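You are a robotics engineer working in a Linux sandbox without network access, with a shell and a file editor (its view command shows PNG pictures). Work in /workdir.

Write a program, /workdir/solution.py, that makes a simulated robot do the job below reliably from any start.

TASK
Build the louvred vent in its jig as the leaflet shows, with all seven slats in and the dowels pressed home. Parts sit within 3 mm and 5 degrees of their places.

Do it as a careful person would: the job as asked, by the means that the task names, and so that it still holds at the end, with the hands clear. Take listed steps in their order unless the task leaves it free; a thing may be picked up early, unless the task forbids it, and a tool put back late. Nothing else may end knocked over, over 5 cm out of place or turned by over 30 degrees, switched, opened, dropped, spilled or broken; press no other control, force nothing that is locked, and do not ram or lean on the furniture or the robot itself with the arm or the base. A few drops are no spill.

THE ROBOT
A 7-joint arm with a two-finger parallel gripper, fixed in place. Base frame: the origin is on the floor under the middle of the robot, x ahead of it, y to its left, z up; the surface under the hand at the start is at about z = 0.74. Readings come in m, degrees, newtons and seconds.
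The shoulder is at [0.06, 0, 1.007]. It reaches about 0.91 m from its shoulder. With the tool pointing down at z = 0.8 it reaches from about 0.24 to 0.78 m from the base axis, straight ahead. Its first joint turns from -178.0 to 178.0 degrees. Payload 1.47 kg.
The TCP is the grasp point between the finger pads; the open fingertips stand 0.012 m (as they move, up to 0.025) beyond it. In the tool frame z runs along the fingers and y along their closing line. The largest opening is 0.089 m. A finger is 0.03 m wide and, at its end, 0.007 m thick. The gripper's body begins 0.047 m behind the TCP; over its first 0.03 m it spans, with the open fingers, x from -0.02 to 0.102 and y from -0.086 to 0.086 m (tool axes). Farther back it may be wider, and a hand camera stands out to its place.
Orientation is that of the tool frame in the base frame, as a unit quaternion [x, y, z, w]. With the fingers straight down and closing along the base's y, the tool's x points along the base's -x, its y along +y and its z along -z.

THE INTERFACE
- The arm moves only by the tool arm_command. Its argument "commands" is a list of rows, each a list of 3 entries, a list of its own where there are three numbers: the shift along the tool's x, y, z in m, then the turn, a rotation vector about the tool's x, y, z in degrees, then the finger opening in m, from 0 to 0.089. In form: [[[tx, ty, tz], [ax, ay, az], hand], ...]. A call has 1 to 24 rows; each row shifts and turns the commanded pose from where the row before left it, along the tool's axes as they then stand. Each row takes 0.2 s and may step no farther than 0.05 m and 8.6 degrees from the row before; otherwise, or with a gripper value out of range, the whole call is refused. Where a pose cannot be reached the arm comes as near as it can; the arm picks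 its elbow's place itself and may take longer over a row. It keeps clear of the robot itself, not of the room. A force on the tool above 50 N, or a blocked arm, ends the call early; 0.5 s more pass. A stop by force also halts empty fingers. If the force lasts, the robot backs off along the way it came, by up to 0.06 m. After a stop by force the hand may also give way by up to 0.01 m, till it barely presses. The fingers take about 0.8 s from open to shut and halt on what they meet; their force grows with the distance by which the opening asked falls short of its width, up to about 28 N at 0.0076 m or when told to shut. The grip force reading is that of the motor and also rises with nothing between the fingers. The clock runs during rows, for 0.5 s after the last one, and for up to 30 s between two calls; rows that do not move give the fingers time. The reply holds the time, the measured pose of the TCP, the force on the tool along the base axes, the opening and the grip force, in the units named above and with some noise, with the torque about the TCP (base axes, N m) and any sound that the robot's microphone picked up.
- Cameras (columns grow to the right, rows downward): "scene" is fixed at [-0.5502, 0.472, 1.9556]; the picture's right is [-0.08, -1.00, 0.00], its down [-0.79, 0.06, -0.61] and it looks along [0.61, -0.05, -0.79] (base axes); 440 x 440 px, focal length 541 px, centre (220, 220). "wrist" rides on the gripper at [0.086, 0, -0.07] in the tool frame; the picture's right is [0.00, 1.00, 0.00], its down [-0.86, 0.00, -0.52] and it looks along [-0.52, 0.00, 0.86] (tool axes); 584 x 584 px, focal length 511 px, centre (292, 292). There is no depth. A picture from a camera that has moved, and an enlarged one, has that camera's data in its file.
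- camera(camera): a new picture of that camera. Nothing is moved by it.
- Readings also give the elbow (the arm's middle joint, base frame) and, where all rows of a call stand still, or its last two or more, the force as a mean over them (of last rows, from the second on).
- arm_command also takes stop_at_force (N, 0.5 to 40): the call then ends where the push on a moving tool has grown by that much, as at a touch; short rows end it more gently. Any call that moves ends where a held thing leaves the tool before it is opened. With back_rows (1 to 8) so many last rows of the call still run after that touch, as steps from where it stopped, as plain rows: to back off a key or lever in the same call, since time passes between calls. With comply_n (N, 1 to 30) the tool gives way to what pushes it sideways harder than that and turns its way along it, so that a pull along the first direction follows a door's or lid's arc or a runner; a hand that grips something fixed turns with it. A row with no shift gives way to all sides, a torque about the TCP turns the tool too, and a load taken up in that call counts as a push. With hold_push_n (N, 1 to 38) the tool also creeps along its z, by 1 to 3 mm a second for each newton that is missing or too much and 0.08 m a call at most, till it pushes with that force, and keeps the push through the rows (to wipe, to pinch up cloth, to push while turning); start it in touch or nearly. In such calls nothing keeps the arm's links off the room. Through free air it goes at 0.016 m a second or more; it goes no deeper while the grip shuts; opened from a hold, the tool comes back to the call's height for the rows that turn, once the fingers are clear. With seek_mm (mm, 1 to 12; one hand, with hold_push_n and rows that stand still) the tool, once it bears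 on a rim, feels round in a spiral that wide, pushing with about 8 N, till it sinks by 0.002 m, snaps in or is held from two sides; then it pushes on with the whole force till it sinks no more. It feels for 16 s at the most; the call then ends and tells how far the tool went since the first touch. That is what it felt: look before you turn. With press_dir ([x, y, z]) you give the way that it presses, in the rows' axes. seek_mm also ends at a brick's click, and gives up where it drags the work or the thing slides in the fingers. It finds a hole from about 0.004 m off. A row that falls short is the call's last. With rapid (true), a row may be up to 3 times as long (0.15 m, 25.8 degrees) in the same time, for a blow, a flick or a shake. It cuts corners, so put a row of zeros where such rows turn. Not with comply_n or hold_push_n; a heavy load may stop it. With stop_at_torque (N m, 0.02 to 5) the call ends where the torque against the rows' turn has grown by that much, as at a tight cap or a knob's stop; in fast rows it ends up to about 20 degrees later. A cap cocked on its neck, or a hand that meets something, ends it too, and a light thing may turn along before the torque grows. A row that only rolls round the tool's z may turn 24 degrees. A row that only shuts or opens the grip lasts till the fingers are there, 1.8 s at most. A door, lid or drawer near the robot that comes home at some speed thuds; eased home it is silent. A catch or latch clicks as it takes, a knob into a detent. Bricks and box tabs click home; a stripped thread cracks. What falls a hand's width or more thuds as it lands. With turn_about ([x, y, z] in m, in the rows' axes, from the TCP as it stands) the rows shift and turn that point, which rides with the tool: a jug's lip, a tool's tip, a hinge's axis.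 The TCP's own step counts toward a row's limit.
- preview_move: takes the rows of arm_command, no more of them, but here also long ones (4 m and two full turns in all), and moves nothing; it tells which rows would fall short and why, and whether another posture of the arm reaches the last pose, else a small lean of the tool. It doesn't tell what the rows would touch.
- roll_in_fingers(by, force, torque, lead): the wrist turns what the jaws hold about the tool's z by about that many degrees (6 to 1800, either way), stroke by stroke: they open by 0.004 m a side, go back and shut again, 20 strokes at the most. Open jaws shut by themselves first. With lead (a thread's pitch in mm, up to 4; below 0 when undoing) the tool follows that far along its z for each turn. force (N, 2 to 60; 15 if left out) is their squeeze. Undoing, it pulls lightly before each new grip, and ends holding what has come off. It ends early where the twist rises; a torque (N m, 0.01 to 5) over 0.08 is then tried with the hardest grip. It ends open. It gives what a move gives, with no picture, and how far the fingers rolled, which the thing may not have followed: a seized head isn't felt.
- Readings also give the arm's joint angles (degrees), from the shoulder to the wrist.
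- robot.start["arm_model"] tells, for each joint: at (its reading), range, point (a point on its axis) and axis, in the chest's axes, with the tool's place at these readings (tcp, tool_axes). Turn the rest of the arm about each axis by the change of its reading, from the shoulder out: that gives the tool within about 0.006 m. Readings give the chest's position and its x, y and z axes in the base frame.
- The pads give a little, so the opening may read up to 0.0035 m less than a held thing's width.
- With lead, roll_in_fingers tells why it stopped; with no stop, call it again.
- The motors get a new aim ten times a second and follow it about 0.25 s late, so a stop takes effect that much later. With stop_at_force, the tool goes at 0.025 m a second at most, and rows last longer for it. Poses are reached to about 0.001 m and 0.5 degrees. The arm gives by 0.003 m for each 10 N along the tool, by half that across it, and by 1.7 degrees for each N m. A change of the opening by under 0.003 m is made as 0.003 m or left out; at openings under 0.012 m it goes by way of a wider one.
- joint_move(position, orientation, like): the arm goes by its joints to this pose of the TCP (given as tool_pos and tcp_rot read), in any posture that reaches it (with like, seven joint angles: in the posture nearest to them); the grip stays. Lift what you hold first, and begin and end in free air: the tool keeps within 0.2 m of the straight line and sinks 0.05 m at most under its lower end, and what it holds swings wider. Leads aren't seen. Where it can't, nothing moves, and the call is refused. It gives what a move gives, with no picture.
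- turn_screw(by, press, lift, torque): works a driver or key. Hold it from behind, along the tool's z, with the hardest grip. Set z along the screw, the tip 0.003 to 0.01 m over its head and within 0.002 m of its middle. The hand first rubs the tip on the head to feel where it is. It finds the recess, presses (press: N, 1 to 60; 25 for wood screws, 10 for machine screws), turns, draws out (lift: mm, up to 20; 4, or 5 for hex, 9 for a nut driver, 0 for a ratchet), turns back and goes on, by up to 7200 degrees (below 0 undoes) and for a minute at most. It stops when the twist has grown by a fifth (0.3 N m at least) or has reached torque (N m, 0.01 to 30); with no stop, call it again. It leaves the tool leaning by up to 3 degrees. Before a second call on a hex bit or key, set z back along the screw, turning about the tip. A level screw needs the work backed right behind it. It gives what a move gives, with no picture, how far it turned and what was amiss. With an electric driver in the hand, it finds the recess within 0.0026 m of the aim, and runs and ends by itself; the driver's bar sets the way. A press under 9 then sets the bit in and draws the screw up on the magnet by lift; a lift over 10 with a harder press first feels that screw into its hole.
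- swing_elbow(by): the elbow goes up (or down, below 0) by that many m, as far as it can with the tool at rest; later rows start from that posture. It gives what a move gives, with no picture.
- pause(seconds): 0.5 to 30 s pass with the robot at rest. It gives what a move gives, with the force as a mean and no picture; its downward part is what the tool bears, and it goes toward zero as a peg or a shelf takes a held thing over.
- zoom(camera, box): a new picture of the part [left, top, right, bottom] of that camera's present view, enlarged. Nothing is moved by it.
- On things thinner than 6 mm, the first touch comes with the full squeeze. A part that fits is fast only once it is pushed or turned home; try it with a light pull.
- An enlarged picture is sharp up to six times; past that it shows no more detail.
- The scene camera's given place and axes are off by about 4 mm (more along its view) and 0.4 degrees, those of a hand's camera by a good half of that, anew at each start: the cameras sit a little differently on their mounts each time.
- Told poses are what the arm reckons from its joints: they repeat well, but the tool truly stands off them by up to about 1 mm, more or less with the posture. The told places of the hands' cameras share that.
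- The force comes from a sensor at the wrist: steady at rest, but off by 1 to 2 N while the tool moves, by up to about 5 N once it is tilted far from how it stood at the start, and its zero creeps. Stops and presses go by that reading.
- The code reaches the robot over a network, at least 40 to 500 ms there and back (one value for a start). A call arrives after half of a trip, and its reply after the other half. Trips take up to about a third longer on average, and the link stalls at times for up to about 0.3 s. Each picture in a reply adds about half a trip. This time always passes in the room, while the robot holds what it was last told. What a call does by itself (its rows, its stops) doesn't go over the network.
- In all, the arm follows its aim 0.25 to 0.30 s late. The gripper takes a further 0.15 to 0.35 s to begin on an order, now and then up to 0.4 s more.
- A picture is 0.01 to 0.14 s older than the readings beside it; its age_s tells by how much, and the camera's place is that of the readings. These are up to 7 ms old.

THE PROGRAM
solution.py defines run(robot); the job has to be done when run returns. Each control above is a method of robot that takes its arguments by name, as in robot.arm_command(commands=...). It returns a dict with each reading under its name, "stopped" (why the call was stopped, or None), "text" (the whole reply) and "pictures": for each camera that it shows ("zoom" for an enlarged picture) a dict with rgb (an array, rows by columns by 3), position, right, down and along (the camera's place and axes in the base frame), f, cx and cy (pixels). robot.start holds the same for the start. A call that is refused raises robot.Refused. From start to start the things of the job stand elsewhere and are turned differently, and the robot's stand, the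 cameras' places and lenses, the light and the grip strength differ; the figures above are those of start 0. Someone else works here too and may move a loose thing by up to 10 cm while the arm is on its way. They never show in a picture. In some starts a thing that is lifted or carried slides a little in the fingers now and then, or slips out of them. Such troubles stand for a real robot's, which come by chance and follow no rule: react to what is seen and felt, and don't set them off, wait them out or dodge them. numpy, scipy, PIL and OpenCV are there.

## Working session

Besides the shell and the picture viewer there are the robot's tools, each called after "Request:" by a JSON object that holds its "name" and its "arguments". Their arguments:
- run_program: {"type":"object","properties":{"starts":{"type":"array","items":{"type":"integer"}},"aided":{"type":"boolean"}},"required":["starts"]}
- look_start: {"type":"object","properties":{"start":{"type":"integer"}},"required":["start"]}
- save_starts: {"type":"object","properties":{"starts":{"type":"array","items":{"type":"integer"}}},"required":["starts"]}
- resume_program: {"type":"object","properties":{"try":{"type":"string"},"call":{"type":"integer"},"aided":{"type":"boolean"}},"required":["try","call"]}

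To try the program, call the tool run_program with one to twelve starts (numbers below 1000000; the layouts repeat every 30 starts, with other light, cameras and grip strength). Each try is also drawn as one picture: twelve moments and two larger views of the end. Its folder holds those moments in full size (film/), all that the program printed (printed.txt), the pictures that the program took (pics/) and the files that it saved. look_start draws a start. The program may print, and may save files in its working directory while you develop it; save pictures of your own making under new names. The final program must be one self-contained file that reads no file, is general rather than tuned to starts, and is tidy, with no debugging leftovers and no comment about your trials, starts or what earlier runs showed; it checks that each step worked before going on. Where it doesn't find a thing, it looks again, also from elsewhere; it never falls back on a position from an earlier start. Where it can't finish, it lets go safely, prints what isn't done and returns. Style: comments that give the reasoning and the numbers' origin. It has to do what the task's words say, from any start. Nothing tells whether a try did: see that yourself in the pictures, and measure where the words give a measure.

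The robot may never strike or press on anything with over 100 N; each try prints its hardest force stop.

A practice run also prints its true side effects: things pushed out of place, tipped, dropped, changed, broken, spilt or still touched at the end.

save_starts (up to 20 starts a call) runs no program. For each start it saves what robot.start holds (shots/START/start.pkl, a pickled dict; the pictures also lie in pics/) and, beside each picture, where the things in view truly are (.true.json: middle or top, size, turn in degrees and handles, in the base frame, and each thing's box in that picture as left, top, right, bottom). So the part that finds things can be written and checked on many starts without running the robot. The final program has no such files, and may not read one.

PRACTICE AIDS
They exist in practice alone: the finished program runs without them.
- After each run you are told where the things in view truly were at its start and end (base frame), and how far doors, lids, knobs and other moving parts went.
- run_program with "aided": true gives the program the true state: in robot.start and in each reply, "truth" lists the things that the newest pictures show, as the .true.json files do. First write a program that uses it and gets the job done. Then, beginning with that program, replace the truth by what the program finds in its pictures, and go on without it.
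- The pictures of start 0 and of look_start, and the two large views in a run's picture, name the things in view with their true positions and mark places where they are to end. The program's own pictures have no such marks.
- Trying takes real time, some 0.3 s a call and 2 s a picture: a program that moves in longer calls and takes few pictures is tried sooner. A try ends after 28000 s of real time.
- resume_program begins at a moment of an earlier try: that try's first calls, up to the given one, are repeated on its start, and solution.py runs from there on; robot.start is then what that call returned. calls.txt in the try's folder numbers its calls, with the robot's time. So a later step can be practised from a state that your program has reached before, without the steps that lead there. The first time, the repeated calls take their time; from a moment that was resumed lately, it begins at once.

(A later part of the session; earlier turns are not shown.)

```bash
cd /workdir && ls src && wc -l src/*.py && cat src/g_build.py
```

```text
a_head.py
b_arm.py
c_eyes.py
d_parts.py
e_find.py
f_plan.py
g_build.py
   143 src/a_head.py
   229 src/b_arm.py
   298 src/c_eyes.py
   133 src/d_parts.py
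   226 src/e_find.py
   309 src/f_plan.py
   849 src/g_build.py
  2187 total


# ---------------------------------------------------------------------------- the job

TOLD_LEVEL = 0.74
SIDES, ENDS = {1: 'left', -1: 'right'}, {-1: 'near', 1: 'far'}
# The leaflet's steps in its order, as name: (kind, side, place along the jambs).
STEPS = {**{kind.name: (kind, side, 0) for side, kind in JAMBS.items()},
         **{f'{ENDS[end]} rail': (RAIL, 0, end * SOCKET_X) for end in ENDS},
         **{f'slat {i + 1}': (SLAT, 0, x) for i, x in enumerate(MOUTHS)},
         **{f'{ENDS[end]} {SIDES[side]} dowel': (DOWEL, side, end * HOLE_X) for side in SIDES for end in ENDS},
         **{f'{SIDES[side]} strip': (STRIP, side, 0) for side in SIDES}}


def view(target, bearing, tilt, distance):
    """The tool's pose for a picture of the target; the camera looks `tilt` from straight down toward `bearing`."""
    return (shift(*target) @ turn('z', bearing) @ DOWN @ turn('y', tilt) @ turn('z', 90) @ shift(z=-distance)
            @ inv(WRIST_CAMERA))


class Builder:
    def __init__(self, robot):
        self.robot, self.arm, self.camera = robot, Arm(robot), Camera()
        self.kinematics = self.arm.kinematics
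        self.planner = Planner(self.kinematics)
        self.level = TOLD_LEVEL
        self.jig = self.leaflet = None
        self.measured_up = False
        self.survey_shifts = itertools.cycle([(0, 0), (0.04, 0.04), (-0.04, -0.04), (0.04, -0.04)])
        self.loose, self.built, self.done = [], {}, set()
        self.tried = []                            # the hand's poses at the picks of the present step
        self.held = self.hold = self.grip = None   # the thing in the hand, its pose in the tool frame, its grip
        self.grain = None                          # the marks on it
        self.engaged = None                        # the seat whose guides it may be in

    # ------------------------------------------------------------------ what is where

    @property
    def bench(self):
        return self.jig @ shift(z=-PLATE)

    def fixtures(self):
        boxes = boxes_of(self.built.values())
        if self.jig is not None:
            boxes += placed(self.jig, JIG_BOXES)
        if self.leaflet is not None:
            boxes += placed(self.leaflet, LEAFLET_BOXES)
        return boxes

    def room(self, but=None):
        """All that is known to stand about, with the robot's own foot."""
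        foot = placed(pose(pos=self.kinematics.shoulder), [box((-0.06, 0.06), (-0.06, 0.06), (-0.27, -0.1))])
        return Room(foot + self.fixtures() + boxes_of(thing for thing in self.loose if thing is not but),
                    [] if self.jig is None else placed(self.bench, WALLS), self.level)

    def hand(self):
        """What it holds may have slid down by some millimetres."""
        if not self.held:
            return Hand(self.arm.opening)
        return Hand(self.grip.width, [(self.hold @ shift(*-by * self.grip.way), self.held.kind.half) for by in (0, 0.012)])

    def station(self, x):
        """The frame midway between the jambs, x along them."""
        left, right = (apply(self.built[JAMBS[side].name].pose, (x, 0, 0)) for side in (1, -1))
        return flat(*(left + right) / 2, heading(left - right) - 90)

    def seat(self, name):
        kind, side, x = STEPS[name]
        both_ways = HALF_TURNS[:2]
        if kind in JAMB_SIDES:
            return Seat(name, kind, self.jig @ shift(0, side * JAMB_Y, kind.half[2]), [np.eye(4)], 0.0135, JAMB_ENTRY)
        if kind is RAIL:
            return Seat(name, kind, self.station(x) @ turn('z', 90), both_ways, 0.046, tight=0.02)
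        if kind is SLAT:
            # The grooves fall away from the robot at 45 degrees and hold a slat's middle 21 mm under their mouths.
            frame = self.station(x + 0.021) @ shift(z=0.002) @ turn('y', -45) @ turn('z', 90)
            return Seat(name, kind, frame, both_ways, 0.0585, SLAT_ENTRY, least=0.041, most=0.029)
        top = self.built[JAMBS[side].name].pose @ shift(x, side * HOLE_Y, JAMB_HALF[2])
        if kind is STRIP:
            return Seat(name, kind, top @ shift(z=kind.half[2]), both_ways, 0.014)
        lies = [turn('z', a) @ turn('y', b) for a in range(0, 360, 30) for b in (90, -90)]
        return Seat(name, kind, top @ shift(z=kind.half[0] - HOLE_DEPTH), lies, HOLE_DEPTH, least=0.012, most=0.006, push=8,
                    tight=0.012)

    # ------------------------------------------------------------------ moving and looking

    def travel(self, goal, height=0.06):
        """The tallest loose things, the slats in their block, stand 0.058 m high; go over them wherever they may be."""
        arm, q = self.arm, self.kinematics.solve(goal, strict=False)
        if q is None:
            raise NoWay('a pose is out of reach')
        room, hand = self.room(self.held), self.hand()
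        poses = self.planner.route((arm.aim, arm.joints), (goal, q), room, hand, height)
        if poses is None and hand.lowest(arm.aim) < self.level + 0.1:
            self.rise(0.06)   # the arm may be too folded or stretched to lift the hand straight up
            poses = self.planner.route((arm.aim, arm.joints), (goal, q), room, hand, height)
        if poses is None:
            raise NoWay('no clear way was found')
        arm.move(*poses, step=0.03 if self.held else 0.045, degrees=8.4, rest=1)
        for step in self.planner.swing(arm.joints, arm.joints if self.held else q, room, hand):
            arm.take_posture(step)

    def rise(self, by):
        """Feel the way up, and a little toward an easy reach; a stretched arm cannot go straight up at all."""
        arm, at = self.arm, self.arm.aim[:3, 3]
        inward = turn('z', self.kinematics.bearing(at))[:3, 0] * np.sign(0.45 - self.kinematics.radius(at))
        shares = (0.4, 0.8) if arm.joints[3] < STRAIGHT + 22 else (0, 0.25)
        arm.follow([shift(*inward * by * share) @ raised(arm.aim, up) for share, up in zip(shares, (by / 2, by))],
                   step=0.005, stop_at_force=6)

    def snap(self):
        picture = Picture(self.robot.camera(camera='wrist')['pictures']['wrist'], self.camera)
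        picture.cover(placed(picture.tool, finger_boxes(self.arm.reply['width'])), 1.5 * MM)
        return picture

    def look_from(self, views, height):
        """A picture from the first of these poses that the arm reaches with ease, or None."""
        room, hand = self.room(), Hand(OPEN)
        self.arm.opening = OPEN
        for T in views:
            q = self.planner.posture(T, room)
            if q is not None and self.kinematics.strain(q) < 0.5 and room.gap(T, hand) > 0.03:
                with contextlib.suppress(NoWay):
                    self.travel(T, height)
                    return self.snap()
        return None

    def look_down_on(self, targets):
        """Pictures from 0.45 m up, which keeps the hand above the leaflet."""
        if abs(wrap(self.kinematics.bearing(targets[-1]) - self.arm.joints[0])) < abs(
                wrap(self.kinematics.bearing(targets[0]) - self.arm.joints[0])):
            targets = targets[::-1]
        pictures = [self.look_from((view(target, self.kinematics.bearing(target), tilt, 0.45 / np.cos(np.radians(tilt)))
                                    for tilt in (0, 10, -10, 20, -20, 30, -31, 40)), 0.28) for target in targets]
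        if not any(pictures):
            raise Trouble('the hand cannot get over the bench')
        return [picture for picture in pictures if picture]

    def look_round_jig(self, sides):
        """Pictures that each hold the whole jig, from these bearings in its frame."""
        ahead = heading(self.jig[:3, 0])
        pictures = [self.look_from((view(self.jig[:3, 3], ahead + side + off, tilt, 0.33) for off in (0, 20, -20)
                                    for tilt in ((-25, -15) if side else (5, -5, -15))), 0.14) for side in sides]
        return [picture for picture in pictures if picture]

    def look_round_part(self, kind, T):
        """Pictures that each hold the whole part, from its four sides."""
        distance = np.clip(2.4 * kind.half[0], 0.22, 0.34)
        pictures = [self.look_from((view(T[:3, 3], heading(T[:3, 0]) + side + off, tilt, distance) for off, tilt in
                                    ((0, -25), (25, -25), (-25, -25), (180, 20), (0, -12), (180, 8))), 0.16)
                    for side in (90, 0, -90, 180)]
        return [picture for picture in pictures if picture]

    def survey(self):
        """Pictures of all the bench in reach, each time from other places."""
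        x, y = next(self.survey_shifts)
        return self.look_down_on([apply(self.bench, (x + across, y + along, 0)) for along, order in
                                  ((-0.42, 1), (-0.14, -1), (0.14, 1), (0.42, -1)) for across in (-0.05, 0.2)[::order]])

    def find_jig(self):
        """First in the fixed camera's picture, else in a sweep of the wrist camera."""
        shoulder = self.kinematics.shoulder
        self.jig = find_jig([Picture(self.robot.start['pictures']['scene'], Camera())], self.level, shoulder)
        for radius in (0.45, 0.55):
            if self.jig is None:
                arc = [apply(flat(*shoulder[:2], self.level, a), (radius, 0, 0)) for a in range(-75, 76, 25)]
                self.jig = find_jig(self.look_down_on(arc), self.level, shoulder)
        if self.jig is None:
            raise Trouble('the jig was not found')

    def feel_plate(self):
        """Pictures can't well tell the plate's height from the camera's own, so touch the plate."""
        arm = self.arm
        arm.opening = 0
        home = flat(*self.jig[:3, 3], self.kinematics.bearing(self.jig[:3, 3])) @ DOWN @ shift(z=-tip(0))
        self.travel(raised(home, 0.03))
        if not arm.follow([raised(home, -0.02)], step=0.004, stop_at_force=3):
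            raise Trouble('the jig\'s plate was not felt')
        self.jig = raised(self.jig, arm.measured[2, 3] - home[2, 3])
        self.level = self.jig[2, 3] - PLATE
        arm.move(raised(home, 0.04))

    def calibrate(self):
        """The jig's place and the wrist camera's mounting, from the screws seen from three sides."""
        pictures = []
        for sides in ((90, 0, -90), (-60, 30, 120)):
            pictures += self.look_round_jig(sides)
            self.camera.error = np.eye(4)
            (_, T), = Plan(pictures, self.jig @ shift(z=JIG_RIM_Z), (-0.25, 0.25), (-0.2, 0.2), 0.003).search(
                JIG_RIMS, np.arange(-4, 5), 1)
            T, _, _ = fit(JIG_RIMS, T, pictures, [0.004, 0.004, 0, 0, 0, 1],
                          camera_spread=[0.004, 0.004, 0.004, 0.3, 0.3, 0.3])
            T = T @ shift(z=-JIG_RIM_Z)
            stops = apply(T, [[(x, y, 0.0135) for y in np.linspace(-0.06, 0.06, 25)] for x in (-0.159, 0.159)])
            colours = np.vstack([picture.sample(stops, np.eye(3)).reshape(-1, 3) for picture in pictures])
            self.camera.gain *= JIG_WOOD / np.nanmedian(colours, 0)
            for _ in range(3):
                T, share, count = fit(JIG_SCREWS, T, pictures, [0.002, 0.002, 0, 0, 0, 0.5],
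                                      camera_spread=[0.002, 0.002, 0.002, 0.3, 0.3, 0.3])
            if share > 0.5 and count > 150:
                self.jig = T
                return
        raise Trouble('the jig could not be measured')

    def take_stock(self, needed, pictures=None):
        """Find what is not built in. For the kinds that are needed now, seek fallen parts too and look twice."""
        wanted = {kind: kind.count - sum(thing.kind is kind for thing in self.built.values()) for kind in KINDS}
        pictures, before = pictures or self.survey(), self.loose

        def missing(kind):
            return wanted[kind] - sum(thing.kind is kind for thing in self.loose)

        for last in (False, True):
            leaflet = find_leaflet(pictures, self.bench, AREA)
            self.leaflet = self.leaflet if leaflet is None else leaflet
            self.loose = find_things(pictures, self.bench, AREA, wanted, self.fixtures())
            # What does not show again may be hidden by a fallen part. It stays listed and is checked when its turn comes.
            for thing in sorted(before, key=lambda thing: thing.stray):
                twins = boxes_of(other for other in self.loose if other.kind is thing.kind)
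                if missing(thing.kind) and (thing.kind not in needed if thing.stray else
                                            gap(apply(thing.pose, thing.kind.points), twins) > 0.018):
                    self.loose.append(thing)
            for kind in needed:
                guesses = [thing.pose for thing in before if thing.kind is kind and thing.stray]
                while missing(kind) and (last or guesses) and self.find_fallen(kind, pictures, guesses):
                    pass
            if last or self.leaflet is not None and not any(missing(kind) for kind in needed):
                return
            pictures = pictures + self.survey()

    def find_fallen(self, kind, pictures, guesses):
        """Look for a part that may lie any way up, first in the survey and then from close by; returns whether it is found."""
        known = self.loose + list(self.built.values())
        alike = boxes_of(thing for thing in known if thing.kind.red == kind.red)
        alike += [] if self.leaflet is None else placed(self.leaflet, LEAFLET_BOXES)   # its drawings have the parts' colours
        unlike = boxes_of(thing for thing in known if thing.kind.red != kind.red) + placed(self.jig, JIG_BOXES[:1])
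        (unlike if kind.red else alike).extend(placed(self.jig, JIG_BOXES[1:]))
        screens, swing = alike + unlike, np.degrees(2 * MM / kind.half)
        T, cover = Leftovers(pictures, kind.red, self.bench, alike, unlike).search(kind.half, guesses)
        # A part that lies on others of its colour hardly stands out from above, so also look where it was lost.
        for T in [T] * int(cover > 0.3) + guesses[:1]:
            pictures = pictures + self.look_round_part(kind, T)
            T, cover = Leftovers(pictures, kind.red, self.bench, alike, unlike).search(kind.half, [T] + guesses)
            if cover < 0.5:
                continue
            for _ in range(2):
                T, share, _ = fit(balanced(kind.outline, 4), T, pictures,
                                  [0.004, 0.002, 0.002, min(swing[1:]), swing[0], swing[0]], kind.tint, screens)
            if share > 0.53:   # true parts reach 0.6 and more, look-alikes 0.47
                self.loose.append(Thing(kind, right_way_up(kind, settled(kind, T, self.level), pictures, screens), stray=True))
                return True
        return False

    def look_into_jig(self, side):
        """A picture from the left (1) or the right; the jambs, which the jig leaves some play, are measured anew."""
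< truncated lines 272-569 >
... slot, SLOT_FLOOR - SLAT_BLOCK.half[2] + kind.half[axis])
                if gap(apply(T @ lies[0], kind.points), slats) > 0.012:
                    yield Seat('slot', kind, T, lies, 0.016)
            return
        spots = [flat(*apply(self.bench, (x, y, kind.half[axis])), heading(self.jig[:3, 0]) + a) for a in range(0, 180, 30)
                 for x, y in itertools.product(*(np.arange(low + 0.08, high - 0.08, 0.04) for low, high in BENCH))]
        spots.sort(key=lambda T: 3 * abs(self.kinematics.radius(T[:3, 3]) - 0.42) + apart(T, self.jig)[0])
        for T in spots:
            points = apply(T @ lies[0], kind.points)
            on_bench = apply(inv(self.bench), points)[:, :2, None] - BENCH
            if (on_bench * [1, -1]).min() > 0.04 and gap(points, boxes) > 0.025:
                yield Seat('bench', kind, T, lies, 0.004)

    def set_down(self, T):
        """Lower the held part to T, or till something bears it if it has slid in the fingers.

        A slat feels for its slot, where it sinks 16 mm deeper than beside it; 8 N also set it straight in the fingers.
        """
        arm, thing = self.arm, self.held
        in_slot, highest = thing.kind is SLAT and abs(T[2, 1]) < 0.5, 0
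        self.travel(raised(T @ inv(self.hold), 0.04))
        seen = thing.kind.red and self.see_hold(self.snap())
        for aside in 2 * SLOT_AIMS:
            home = T @ shift(y=aside * MM) @ inv(self.hold)
            arm.move(raised(home, 0.036), step=0.008, rest=1)
            if not (self.holds() and arm.follow([raised(home, -0.012)], step=0.002, stop_at_force=8 if in_slot else 3)):
                raise Trouble(f'nothing was felt under the {thing.kind.name}')
            left = arm.measured[2, 3] - home[2, 3]
            highest = max(highest, left)
            if not in_slot or left < max(0.007, highest - 0.011):
                place = (arm.measured @ self.hold)[:3, 3]
                on_something = seen and left > 5 * MM
                thing.pose = pose(T[:3, :3], [*place[:2], place[2] if on_something else T[2, 3]])
                self.loose.append(thing)
                return self.let_go(T[:3, :3] @ self.grip.way)
            arm.move(raised(home, 0.036))
        raise Trouble('the slat does not go into its slot')

    def takes(self, thing, choices):
        """The grips that can be taken on a thing, but for those that were tried in vain."""
        fresh = [grip for grip in choices
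                 if not any(np.less(apart(thing.pose @ grip.tool, T), (0.008, 8)).all() for T in self.tried)]
        return self.planner.takes(thing, fresh, self.room(thing))

    def stage(self, thing, choices, axis, onward, seat=None):
        """Move a part with one of these grips so that this axis is upright; returns whether that could be done.

        Where it is put down, one of the onward grips has to take it, and to the seat if one is given.
        """
        planner, kind, room, options = self.planner, thing.kind, self.room(thing), []
        takes = list(itertools.islice(self.takes(thing, choices), 8))
        for spot in itertools.islice(self.free_spots(thing, axis), 150 * bool(takes)):
            for lie in spot.lies:
                move = planner.transfer(takes, Seat(spot.name, kind, spot.frame, [lie], spot.travel), room)
                if move:
                    there = planner.takes(Thing(kind, spot.frame @ lie), onward, room)
                    next_move = planner.transfer(there, seat, room) if seat else next(there, None)
                    if next_move:
                        options.append((move[0] + next_move[0], spot.frame @ lie, move[1]))
            if len(options) > 7:
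                break
        if options:
            _, T, grip = min(options, key=lambda option: option[0])
            self.pick(thing, grip)
            self.set_down(T)
        return bool(options)

    def rearrange(self, thing, seat):
        """Bring a part that cannot be built in from where it lies one move nearer to that; returns whether it could.

        One that lies on its side is stood on end, where the fingers get at its other faces. If it lies too
        cramped for the leaning hand that this takes, it is first moved into the open.
        """
        kind = thing.kind
        upright, sideways, inverted = ([grip for grip in FALLEN_GRIPS[kind] if round(grip.way[2]) == up] for up in (1, 0, -1))
        upright = CARRYING_GRIPS[kind] + upright * thing.stray
        tipping = [grip for grip in sideways + inverted if grip.lean >= 45]
        return self.stage(thing, upright, 2, FITTING_GRIPS[kind], seat) or thing.stray and (
            self.stage(thing, tipping, 0, upright)
            or self.stage(thing, sideways, 1, tipping)
            or self.stage(thing, upright + inverted, 2, upright + tipping))

    def drag(self, thing):
        """Slide a part that no grip gets at into the open, with the shut fingertips pressed on it."""
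        arm, room, hand, options = self.arm, self.room(thing), bare_hand(0), []
        above = thing.pose[:3, 3] + 0.4 * UP
        top = above - UP * first_hit(above, -UP[None], thing.boxes)[0]
        points = apply(raised(thing.pose, 2 * MM), thing.kind.points)
        for a, b in itertools.product(range(0, 360, 30), range(0, 360, 45)):
            by, T = 0.05 * turn('z', a)[:3, 0], flat(*top, b) @ DOWN @ shift(z=-tip(0))
            on_bench = apply(inv(self.bench), top + by)[:2, None] - BENCH
            gaps = [gap(points + part * by, room.boxes) for part in (0, 0.3, 1)]
            if (on_bench * [1, -1]).min() > 0.04 and gaps[1] > min(gaps[0], 0) - MM:
                cost = sum(self.planner.stand(shift(*part * by) @ T, UP, room, hand)[0] for part in (0, 1))
                options.append((cost - gaps[2] / 0.01, T, by))
        cost, T, by = min(options, key=lambda option: option[0], default=(np.inf, None, None))
        if cost == np.inf:
            raise Trouble(f'no grip takes the {thing.kind.name} from where it lies')
        arm.opening = 0
        self.travel(raised(T, 0.02))
        if arm.follow([raised(T, -0.006)], step=0.002, stop_at_force=4):
            arm.follow([shift(*by) @ raised(arm.aim, -MM)], step=0.005, stop_at_force=12)
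        self.rise(0.04)
        thing.stray = True
        self.take_stock([thing.kind])

    def rake_in(self, strip):
        room, options = self.room(), []
        for rake, along in itertools.product(RAKES, np.arange(-0.16, 0.161, 0.04)):
            T = strip.pose @ shift(along) @ rake.tool
            inward = -T[:3, 0] * [1, 1, 0] / np.linalg.norm(T[:2, 0])
            if inward @ (T[:3, 3] - self.kinematics.shoulder) < 0:
                cost, _ = self.planner.stand(T, UP, room, bare_hand(OPEN))
                options.append((rake.cost + cost + abs(along) / 0.04, T, inward))
        cost, T, inward = min(options, key=lambda option: option[0])
        if cost == np.inf:
            raise Trouble('a cover strip is out of reach')
        arm = self.arm
        self.hover(T, UP)
        if not arm.follow([raised(T, 0.03), T], step=0.005, stop_at_force=4):
            arm.follow([shift(*inward * 0.09) @ T], step=0.005, stop_at_force=6)
        arm.follow([shift(*-inward * 0.006) @ arm.aim, raised(arm.aim, 0.06)], step=0.01)
        self.loose.remove(strip)
        self.take_stock([STRIP])

    # ------------------------------------------------------------------ the steps

    def plan(self, seat):
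        """The handiest loose part for the seat, its grip and how it is to lie there.

        A fallen part goes first, as it may lie on others.
        """
        for _ in range(5):
            things = sorted((thing for thing in self.loose if thing.kind is seat.kind),
                            key=lambda thing: (not thing.stray, self.kinematics.radius(thing.pose[:3, 3])))
            if not things:
                raise Trouble(f'no {seat.kind.name} is to be found')
            for stray in (True, False):
                group = [thing for thing in things if thing.stray == stray]
                for thing in group:
                    # The grips for building in are too exact to be taken on a part that leans by over 4 degrees.
                    plan = thing.pose[2, 2] > 0.997 and self.planner.transfer(
                        self.takes(thing, FITTING_GRIPS[seat.kind]), seat, self.room(thing))
                    if plan:
                        return thing, *plan[1:]
                if any(self.rearrange(thing, seat) for thing in group):
                    break
            else:
                far = self.kinematics.radius(things[0].pose[:3, 3]) > 0.55
                (self.rake_in if seat.kind is STRIP and far else self.drag)(things[0])
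        raise Trouble(f'no grip takes the {seat.name} to its place')

    def fetch(self, seat):
        """Get a part into the seat's guides, unless one has fallen in by itself."""
        thing = next((thing for thing in self.loose if thing.kind is seat.kind and seat.guides(thing.pose)), None)
        if thing:
            self.loose.remove(thing)
        else:
            thing, grip, lie = self.plan(seat)
            self.pick(thing, grip)
            self.travel(self.before(seat, lie))
            (self.insert_dowel if seat.kind is DOWEL else self.insert)(seat, lie)
            thing.pose = self.arm.measured @ self.hold
            self.let_go(seat.frame[:3, 2])
        thing.short = seat.least if seat.kind is DOWEL else seat.error(thing.pose)[0]
        thing.pose = seat.frame @ seat.lies[0]
        self.built[seat.name] = thing

    def build_in(self, name):
        seat = self.seat(name)
        kind = seat.kind
        if name not in self.built:
            self.fetch(seat)
        thing = self.built[name]
        if kind is not SLAT:
            # A dowel's press fit takes 10 to 14 N. A part is home where twice that gains no more way.
            for force in (28, 36):
                if thing.short > (1.5 if kind is DOWEL else 2) * MM:
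                    thing.short = self.press(seat, (0, 0, kind.half[0 if kind is DOWEL else 2]), seat.travel, force)
            if thing.short > 2.8 * MM:
                if thing.short > seat.tight:   # it rests on something and has to come off again
                    self.strike_off(name)
                raise Trouble(f'the {name} stands {thing.short / MM:.0f} mm proud')
        for _ in range(3):
            left = self.check(name)
            if left < 2 * MM:
                self.done.add(name)
                self.tried = []
                return
            if kind is SLAT:   # its own weight has not taken it all the way
                self.press(seat, (0, -0.0028, SLAT_HALF[2] - 0.0006), left, 10)
        raise Trouble(f'the {name} stays {left / MM:.0f} mm short of home')

    def check(self, name):
        """How far a part that was let go of shows from home; it is struck off if no picture shows it there."""
        first = STEPS[name][1] or -np.sign(self.arm.joints[6])
        for side in (first, -first):
            pictures = self.look_into_jig(side)
            left = self.see_seated(self.seat(name), pictures)
            if left is not None:
                return left
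        self.strike_off(name)
        raise Trouble(f'the {name} is not seen in its place')

    def strike_off(self, name):
        thing = self.built.pop(name)
        thing.stray = True
        self.loose.append(thing)
        self.done.discard(name)

    def put_back(self):
        """To where it came from; or to a free spot, if it came from where it had fallen."""
        thing, grip = self.held, copy.copy(self.grip)
        grip.tool = inv(self.hold)
        for spot in itertools.islice(self.free_spots(thing, 1 if abs(grip.way[1]) > 0.5 else 2), 150 * thing.stray):
            plan = self.planner.transfer([(0, grip, self.arm.joints)], spot, self.room())
            if plan:
                return self.set_down(spot.frame @ plan[2])
        return self.set_down(thing.pose)

    def free_hand(self):
        """Put down what is still in the hand, at worst on what lies under it, and lift the hand off the work."""
        arm = self.arm
        for attempt in range(3):
            with contextlib.suppress(Trouble):
                arm.follow([arm.aim])
                if not self.holds() or self.engaged and not self.back_out():
                    break
                if attempt == 2:
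                    arm.follow([raised(arm.aim, self.level - self.hand().lowest(arm.aim) - 0.02)], step=0.005, stop_at_force=3)
                    break
                if attempt:
                    self.held.stray = True
                    self.rise(0.03)
                self.put_back()
        if self.held:
            thing, seat = self.held, self.engaged
            thing.pose = arm.measured @ self.hold
            if not seat:   # till it is seen, take it to have fallen straight down
                thing.pose = raised(thing.pose, self.level - apply(thing.pose, thing.kind.points)[:, 2].min())
            thing.stray = True
            self.loose.append(thing)
            self.let_go(seat.frame[:3, 2] if seat else UP)
        self.rise(0.04)

    def recover(self):
        """After a trouble, look at everything afresh. Till a rail joins them, a jamb may have been knocked out."""
        self.free_hand()
        if len(self.built) <= len(JAMBS):
            for name in list(self.built):
                with contextlib.suppress(Trouble):
                    self.check(name)
        if self.measured_up:
            self.take_stock([STEPS[self.to_do()[0]][0]])

    def prepare(self):
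        self.find_jig()
        pictures = self.survey()
        self.leaflet = find_leaflet(pictures, self.bench, AREA)
        self.feel_plate()
        self.calibrate()
        self.measured_up = True
        self.take_stock(PARTS, pictures)

    def to_do(self):
        return [name for name in STEPS if name not in self.done]

    def work(self):
        """Take the steps in their order; give up after ten troubles in a row."""
        troubles = 0
        for _ in range(3 * len(STEPS)):
            if not self.to_do() or troubles == 10:
                return
            try:
                if troubles:
                    self.recover()
                if not self.measured_up:
                    self.prepare()
                self.build_in(self.to_do()[0])
                troubles = 0
            except (Trouble, self.robot.Refused) as trouble:
                print(f'Trouble: {trouble}.')
                troubles += 1


def run(robot):
    builder = Builder(robot)
    try:
        builder.work()
    finally:
        if builder.to_do():
            with contextlib.suppress(Trouble, robot.Refused):
                builder.free_hand()
                builder.rise(0.1)
            print('Not done: ' + ', '.join(builder.to_do()) + '.')
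        else:   # the last check has left the hand 0.2 m over the work
            print('The vent is built.')
```

```bash
cd /workdir && sed -n 270,572p src/g_build.py
```

```text
        kind, home = seat.kind, seat.frame @ seat.lies[0]
        screens = placed(self.jig, JIG_BOXES) + boxes_of(thing for name, thing in self.built.items() if name != seat.name)
        # Only a slat's way in runs across the view; the depth of the other parts is felt.
        edges, spread = ((SLAT_TOP, [0.0003, 0.0003, 0.008, 0, 0.5, 0.1]) if kind is SLAT else
                         (kind.edges, [0.001, 0.001, 0.001, 0, 0, 0.3]))
        T, share, count = fit(edges, home, pictures, spread, kind.tint, screens)
        return seat.error(T)[0] if share > 0.4 and count > 8 and right_way_round(kind, T, pictures, screens) else None

    # ------------------------------------------------------------------ picking up

    def hover(self, T, way):
        over = self.planner.lookout(T, way, self.room())
        if over is None:
            raise Trouble('there is no room for the hand')
        self.arm.opening = OPEN
        self.travel(over)

    def see_part(self, thing, grip):
        """Measure a loose part's pose anew from where the hand is about to take it."""
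        kind, face = thing.kind, thing.pose @ grip.face
        picture = self.snap()
        if face[2, 2] > 0.9999:          # it lies flat
            spread = [0.0025, 0.002, 0, 0, 0, min(5, np.degrees(0.0015 / kind.half[0]))]
        elif abs(face[2, 0]) > 0.9999:   # it stands on end
            spread = [0, 0.0025, 0.0025, 3, 0.5, 3]
        else:
            spread = [0.002, 0.002, 0.0015, 2, 1, 1]
        screens = self.room(thing).boxes
        found = fit_closely(grip.edges, face, picture, spread, kind.tint, screens)
        if found is None and thing.stray:   # the grip on a fallen part may leave neither of its ends in view
            found = fit_closely(grip.edges, face, picture, [0, *spread[1:]], kind.tint, screens)
        if (found is None or wood_share(kind, found, grip.half, [picture]) < 0.8
                or thing.pose[2, 2] > 0.9 and not right_way_round(kind, found @ inv(grip.face), [picture], screens)):
            thing.stray = True
            raise Trouble(f'the {kind.name} is not where it was')
        thing.pose = found @ inv(grip.face)
        self.grain = Grain(picture, found, grip.half) if kind.red else None

    def pick(self, thing, grip):
        arm, kind = self.arm, thing.kind
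        self.tried.append(thing.pose @ grip.tool)
        self.hover(thing.pose @ grip.tool, thing.pose[:3, :3] @ grip.way)
        if not thing.play:
            self.see_part(thing, grip)
        at, way = thing.pose @ grip.tool, thing.pose[:3, :3] @ grip.way
        wide = grip.width + SPARE + 2 * thing.play
        arm.set_fingers(wide)
        sunk, over = 0.0, shift(*0.03 * way) @ at
        if way[2] > 0.9999 and bare_hand(grip.width).lowest(at) < self.level + 2 * MM:
            # The pads have to reach nearly down to the bench, so they feel for it.
            touched = arm.follow([over, raised(at, 0.004)], step=0.005, stop_at_force=4) or arm.follow(
                [raised(at, -0.008)], step=0.001, stop_at_force=3)
            arm.follow([raised(arm.aim, -0.001)], rest=1)   # at a stop the hand may have backed off the bench
            sunk = self.level - Hand(arm.opening).lowest(arm.measured)
            blocked = not touched or abs(sunk) > 3.5 * MM
            if not blocked:
                at = raised(at, -sunk)
                arm.move(at)
        else:
            blocked = arm.follow([over, at], step=0.005, stop_at_force=5)
            if blocked and apart(arm.measured, at)[0] < 2.5 * MM:   # the pads have met what the part lies on
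                at, blocked = shift(*0.8 * MM * way) @ arm.measured, False
                arm.move(at)
        if blocked:
            arm.follow([over])
            raise Trouble(f'the fingers met something beside the {kind.name}')
        tool = raised(arm.measured, sunk)
        if not -4 * MM < arm.set_fingers(0) - grip.width < 1.5 * MM:
            arm.set_fingers(wide)
            arm.follow([over])
            raise Trouble(f'the fingers did not close on the {kind.name}')
        # The pads centre the part and square it; its place along them stays as it was seen.
        hold = inv(tool) @ thing.pose
        square = inv(grip.tool)[:3, :3]
        swivel = np.degrees(rotvec(pose(hold[:3, :3] @ square.T))[1])
        self.held, self.grip = thing, grip
        self.hold = pose(turn('y', swivel)[:3, :3] @ square, hold[:3, 3] * [1, 0, 1])
        self.loose.remove(thing)
        arm.move(raised(at, 0.022), step=0.005, stop_at_force=15)

    def holds(self):
        return self.held is not None and self.arm.reply['width'] > self.grip.width - 4 * MM

    def see_hold(self, picture):
        """Measure how the part lies in the fingers, where it can slide and swivel; returns whether it was seen.

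        The camera lies in the plane of these moves, so it tells them apart by how wide the part shows,
        and red wood also by its grain.
        """
        kind, grip, pivot = self.held.kind, self.grip, shift(*self.grip.pivot)
        if not self.holds():
            raise Trouble(f'the {kind.name} slipped out of the fingers')
        guess, found, spreads = picture.tool @ self.hold @ grip.face, None, [(3, 4, 2), (4, 6, 6)]
        if kind.red:
            T, match = self.grain.locate(picture, guess, grip.pivot)
            # True matches mostly reach 0.6. False ones reach 0.57 far off, where the grain shows small.
            if match > 0.52 + apart(T, guess)[0] / 0.2:
                guess, found, spreads = T, T, [(1, 1, 1)]
        least = 0.65 if kind is SLAT else 0.4   # one long edge, which gives 0.5, also fits a slat that has swivelled
        for along, down, swivel in spreads:
            T = fit_closely(moved(inv(pivot), grip.edges), guess @ pivot, picture,
                            [along * MM, 0.5 * MM, down * MM, 0.2, swivel, 0.2], kind.tint, self.fixtures(), least)
            if T is not None:
                found = T @ inv(pivot)
                break
        if found is not None:
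            self.hold = inv(picture.tool) @ found @ inv(grip.face)
            self.grain = Grain(picture, found, grip.half) if kind.red else None
        return found is not None

    # ------------------------------------------------------------------ building in

    def see_frame(self, picture):
        """Where the jambs show from this very posture, as a small move of the whole frame."""
        if not all(kind.name in self.built for kind in JAMBS.values()):
            return np.eye(4)
        centre = picture.tool @ self.hold
        picture.cover([(centre, self.held.kind.half)], 1.5 * MM)
        centre = pose(pos=centre[:3, 3])
        edges = np.vstack([moved(inv(centre) @ self.built[kind.name].pose, jamb_top(side)) for side, kind in JAMBS.items()])
        screens = boxes_of(thing for thing in self.built.values() if thing.kind in (DOWEL, STRIP))
        T, share, count = fit(edges, centre, [picture], [0.0022, 0.0022, 0.0015, 0, 0, 0.2], RED, screens)
        return T @ inv(centre) if share > 0.35 and count > 15 else np.eye(4)

    def before(self, seat, lie):
        """The hand's pose for a picture of the held part together with its guides."""
        T = seat.backed(seat.frame @ lie @ inv(self.hold), seat.travel + 0.015)
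        if seat.kind is STRIP:   # it would hide its dowels, so look from beside them
            return shift(*0.035 * np.sign(apply(inv(self.jig), seat.frame[:3, 3])[1]) * self.jig[:3, 1]) @ T
        ahead = np.sign(T[:3, 0] @ seat.frame[:3, 0]) * seat.frame[:3, 0]
        if seat.kind is RAIL:    # its tail shows best over the dark plate
            return shift(*-0.025 * ahead) @ T
        if seat.kind is SLAT:    # its end has to show over the jamb, as pale things may lie beyond that
            eye = (T @ WRIST_CAMERA)[:3, 3] - seat.frame[:3, 3]
            end = SLAT_HALF[0] * ahead + (seat.travel + 0.015 + SLAT_HALF[2]) * seat.frame[:3, 2]
            behind = end + (end - eye) * (JAMB_HALF[2] - end[2]) / (end - eye)[2]
            return shift(*np.clip(JAMB_Y - behind @ ahead, -0.05, 0) * ahead) @ T
        return T

    def push(self, seat, home, short):
        """Take the hand to `short` before home; after a touch push on while that gains way."""
        arm, left = self.arm, np.inf
        goal = seat.backed(home, short or -1.5 * MM)
        while True:
            stopped = arm.follow([goal], step=0.003, rest=2, stop_at_force=seat.push)
            before, left = left, (arm.measured[:3, 3] - home[:3, 3]) @ seat.frame[:3, 2]
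            if not stopped or before - left < MM or left < short + 1.5 * MM:
                return left

    def enter(self, seat, lie, drift, aim):
        """One try at the seat; returns whether the part is in."""
        arm = self.arm
        frame, tool = drift @ seat.frame @ shift(aim[0] * MM, aim[1] * MM), lie @ inv(self.hold)
        home = frame @ tool
        short = self.planner.release(seat, seat.frame @ tool, self.room(), self.grip, least=0)
        if short is None:
            raise Trouble(f'the {seat.name} has slid too far in the fingers')
        first, *others = (frame @ station @ tool for station in seat.stations(1 if tool[0, 0] > 0 else -1, aim[2]))
        arm.move(*[seat.backed(first, 0.008)] * 2, first, step=0.012, rest=2)
        idle = np.array(arm.reply['torque'])

        def caught(limit):
            # A part that catches at one end swivels between the pads, which takes 0.2 to 0.4 N m but hardly any force.
            return abs((arm.reply['torque'] - idle) @ home[:3, 1]) > limit

        self.engaged = seat
        # The arm lags its aim, so it rests at each corner.
        stopped = arm.follow([T for T in others for _ in range(3)], step=0.002, stop_at_force=seat.push)
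        hindered = (stopped or caught(0.18)) if seat.kind is SLAT else caught(0.25)   # a slat runs in freely
        entered = (arm.measured[:3, 3] - home[:3, 3]) @ frame[:3, 2] < seat.travel - 2.5 * MM and not hindered
        if entered:
            self.push(seat, home, short)
            entered = not (short and caught(0.25))
        picture = self.snap()
        if not self.see_hold(picture) and seat.kind is SLAT:
            return False
        T = inv(drift) @ picture.tool @ self.hold
        along, _, angle = seat.error(T)
        if seat.kind is RAIL and along < seat.travel - 0.015 and angle < 2.5:
            return True   # both tails are in; if it sticks it would lift the jambs, so it is pressed home instead
        return entered and seat.guides(T)

    def back_out(self):
        """Draw the held part out of its guides; returns False if it is stuck there."""
        arm, seat = self.arm, self.engaged
        by = seat.foot(seat.frame @ seat.lies[0]) + seat.travel + 0.012 - seat.foot(arm.aim @ self.hold)
        # The first millimetres take the push off. After that a pull of 7 N would lift the whole frame.
        for T, force in ((seat.backed(arm.aim, 0.004), 20), (seat.backed(arm.aim, max(by, 0.005)), 5)):
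            if arm.follow([T], step=0.004, stop_at_force=force):
                return False
        self.engaged = None
        return True

    def insert(self, seat, lie):
        """Take the held part into its seat."""
        for aim in AIMS:
            picture = self.snap()
            if not self.see_hold(picture):
                raise Trouble(f'the {seat.kind.name} is not seen in the fingers')
            hold = self.hold
            if self.enter(seat, lie, self.see_frame(picture), aim) or not self.back_out():
                return
            swivelled = seat.kind is SLAT and apart(hold, self.hold)[0] > 4 * MM   # in a picture that is much like a slide
            if swivelled or self.kinematics.solve_from(self.before(seat, lie), self.arm.joints) is None:
                raise Trouble(f'the {seat.name} has slid too far in the fingers')
            self.arm.move(self.before(seat, lie), step=0.008, rest=1)
            self.arm.take_posture(self.arm.joints)
        raise Trouble(f'the {seat.name} does not go in')

    def bear(self, seat, home, idle, force, until):
        """Push on till the hand is `until` before home or has borne on with that force; returns how far it stays short.

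        The arm gives sideways under a push, by up to 0.4 of it, which would cock and wedge a dowel.
        So it goes in small steps, each of which also steers the side force out (the arm gives 0.35 mm per N).
        """
        arm, way, borne = self.arm, seat.frame[:3, 2], 0
        for _ in range(40):
            felt = np.array(arm.reply['ft_force']) - idle
            left, push = (arm.measured[:3, 3] - home[:3, 3]) @ way, felt @ way
            borne += push > force
            step = 0.35 * (felt - push * way) - np.clip(0.3 * (force + 1 - push), -1, 2) * way
            if left < until or borne > 3 or arm.follow([shift(*step * MM) @ arm.aim], rest=2):
                break
        return left

    def insert_dowel(self, seat, lie):
        """The pads hide how a dowel lies in them, so it feels for its hole. Once in, it would lift the jamb if pulled."""
        arm = self.arm
        home = self.see_frame(self.snap()) @ seat.frame @ lie @ inv(self.hold)
        for aim in DOWEL_AIMS:
            aside = apply(turn('z', heading(home[:3, 0])), (*aim, 0)) * MM
            arm.move(shift(*aside) @ seat.backed(home, seat.travel + 0.004), step=0.006, rest=3)
            idle = np.array(arm.reply['ft_force'])
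            self.engaged = seat
            # It sinks 5 mm into its hole before the fit tightens.
            if self.bear(seat, home, idle, 3, seat.travel - 0.004) < seat.travel - 0.003:
                self.bear(seat, home, idle, seat.push, seat.most + 1.5 * MM)
                if self.holds():
                    return
            if not self.holds() or not self.back_out():
                break
        raise Trouble(f'the {seat.name} does not go in')

    def let_go(self, way):
        """Open a little and draw the fingers back the way they came, as far as the arm reaches."""
        arm = self.arm
        self.held = self.engaged = None
        arm.set_fingers(self.grip.loose)
        arm.follow([self.planner.shifted(arm.aim, arm.joints, 0.035 * way, bend=3)[0]], step=0.009)

    def press(self, seat, spot, start, force):
        """Push a spot (in the seat's frame) home with the shut fingers; returns how far it stays short."""
        arm, hand = self.arm, Hand(0)
        room = self.room()
        point = apply(seat.frame, spot)
        options = []
        for a in range(0, 360, 90):
            T = flat(*point, heading(self.jig[:3, 0]) + a) @ DOWN @ shift(z=-tip(0))
            q = self.planner.posture(T, room)
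            if q is not None and room.gap(raised(T, 0.002), hand) > 0:
                options.append((self.kinematics.strain(q) + abs(q[6] - arm.joints[6]) / 400, a, T))
        if not options:
            raise Trouble(f'the fingers cannot get at the {seat.name}')
        home = min(options, key=lambda option: option[:2])[2]
        arm.opening = 0
        self.travel(seat.backed(home, start + 0.008), 0.085)
        idle = np.array(arm.reply['ft_force'])
        arm.follow([seat.backed(home, -0.004)], step=0.002, stop_at_force=4)
        left = (arm.measured[:3, 3] - home[:3, 3]) @ seat.frame[:3, 2]
        if left < seat.travel - 2 * MM:   # else it rests on the rim of its guides
            left = self.bear(seat, home, idle, force, -2.5 * MM)
        arm.follow([seat.backed(home, max(left, 0) + by) for by in (0.003, 0.02)], step=0.008)
        return left

    # ------------------------------------------------------------------ parts that lie awkwardly

    def free_spots(self, thing, axis):
        """Seats for a thing with this axis upright, the handiest first: at an easy reach, and near the jig."""
        kind, boxes = thing.kind, self.room(thing).boxes
        lies = [(turn('y', 90), turn('x', 90), np.eye(4))[axis] @ twin for twin in HALF_TURNS]
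        if kind is SLAT and axis != 1:   # it is too thin to stand by itself
            slats = boxes_of(other for other in self.loose if other.kind is SLAT and other is not thing)
            for block, slot in itertools.product((other for other in self.loose if other.kind is SLAT_BLOCK), SLOTS):
                T = block.pose @ shift(0, slot, SLOT_FLOOR - SLAT_BLOCK.half[2] + kind.half[axis])
                if gap(apply(T @ lies[0], kind.points), slats) > 0.012:
                    yield Seat('slot', kind, T, lies, 0.016)
            return
        spots = [flat(*apply(self.bench, (x, y, kind.half[axis])), heading(self.jig[:3, 0]) + a) for a in range(0, 180, 30)
                 for x, y in itertools.product(*(np.arange(low + 0.08, high - 0.08, 0.04) for low, high in BENCH))]
        spots.sort(key=lambda T: 3 * abs(self.kinematics.radius(T[:3, 3]) - 0.42) + apart(T, self.jig)[0])
        for T in spots:
            points = apply(T @ lies[0], kind.points)
            on_bench = apply(inv(self.bench), points)[:, :2, None] - BENCH
            if (on_bench * [1, -1]).min() > 0.04 and gap(points, boxes) > 0.025:
                yield Seat('bench', kind, T, lies, 0.004)

    def set_down(self, T):
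        """Lower the held part to T, or till something bears it if it has slid in the fingers.

        A slat feels for its slot, where it sinks 16 mm deeper than beside it; 8 N also set it straight in the fingers.
        """
        arm, thing = self.arm, self.held
        in_slot, highest = thing.kind is SLAT and abs(T[2, 1]) < 0.5, 0
```

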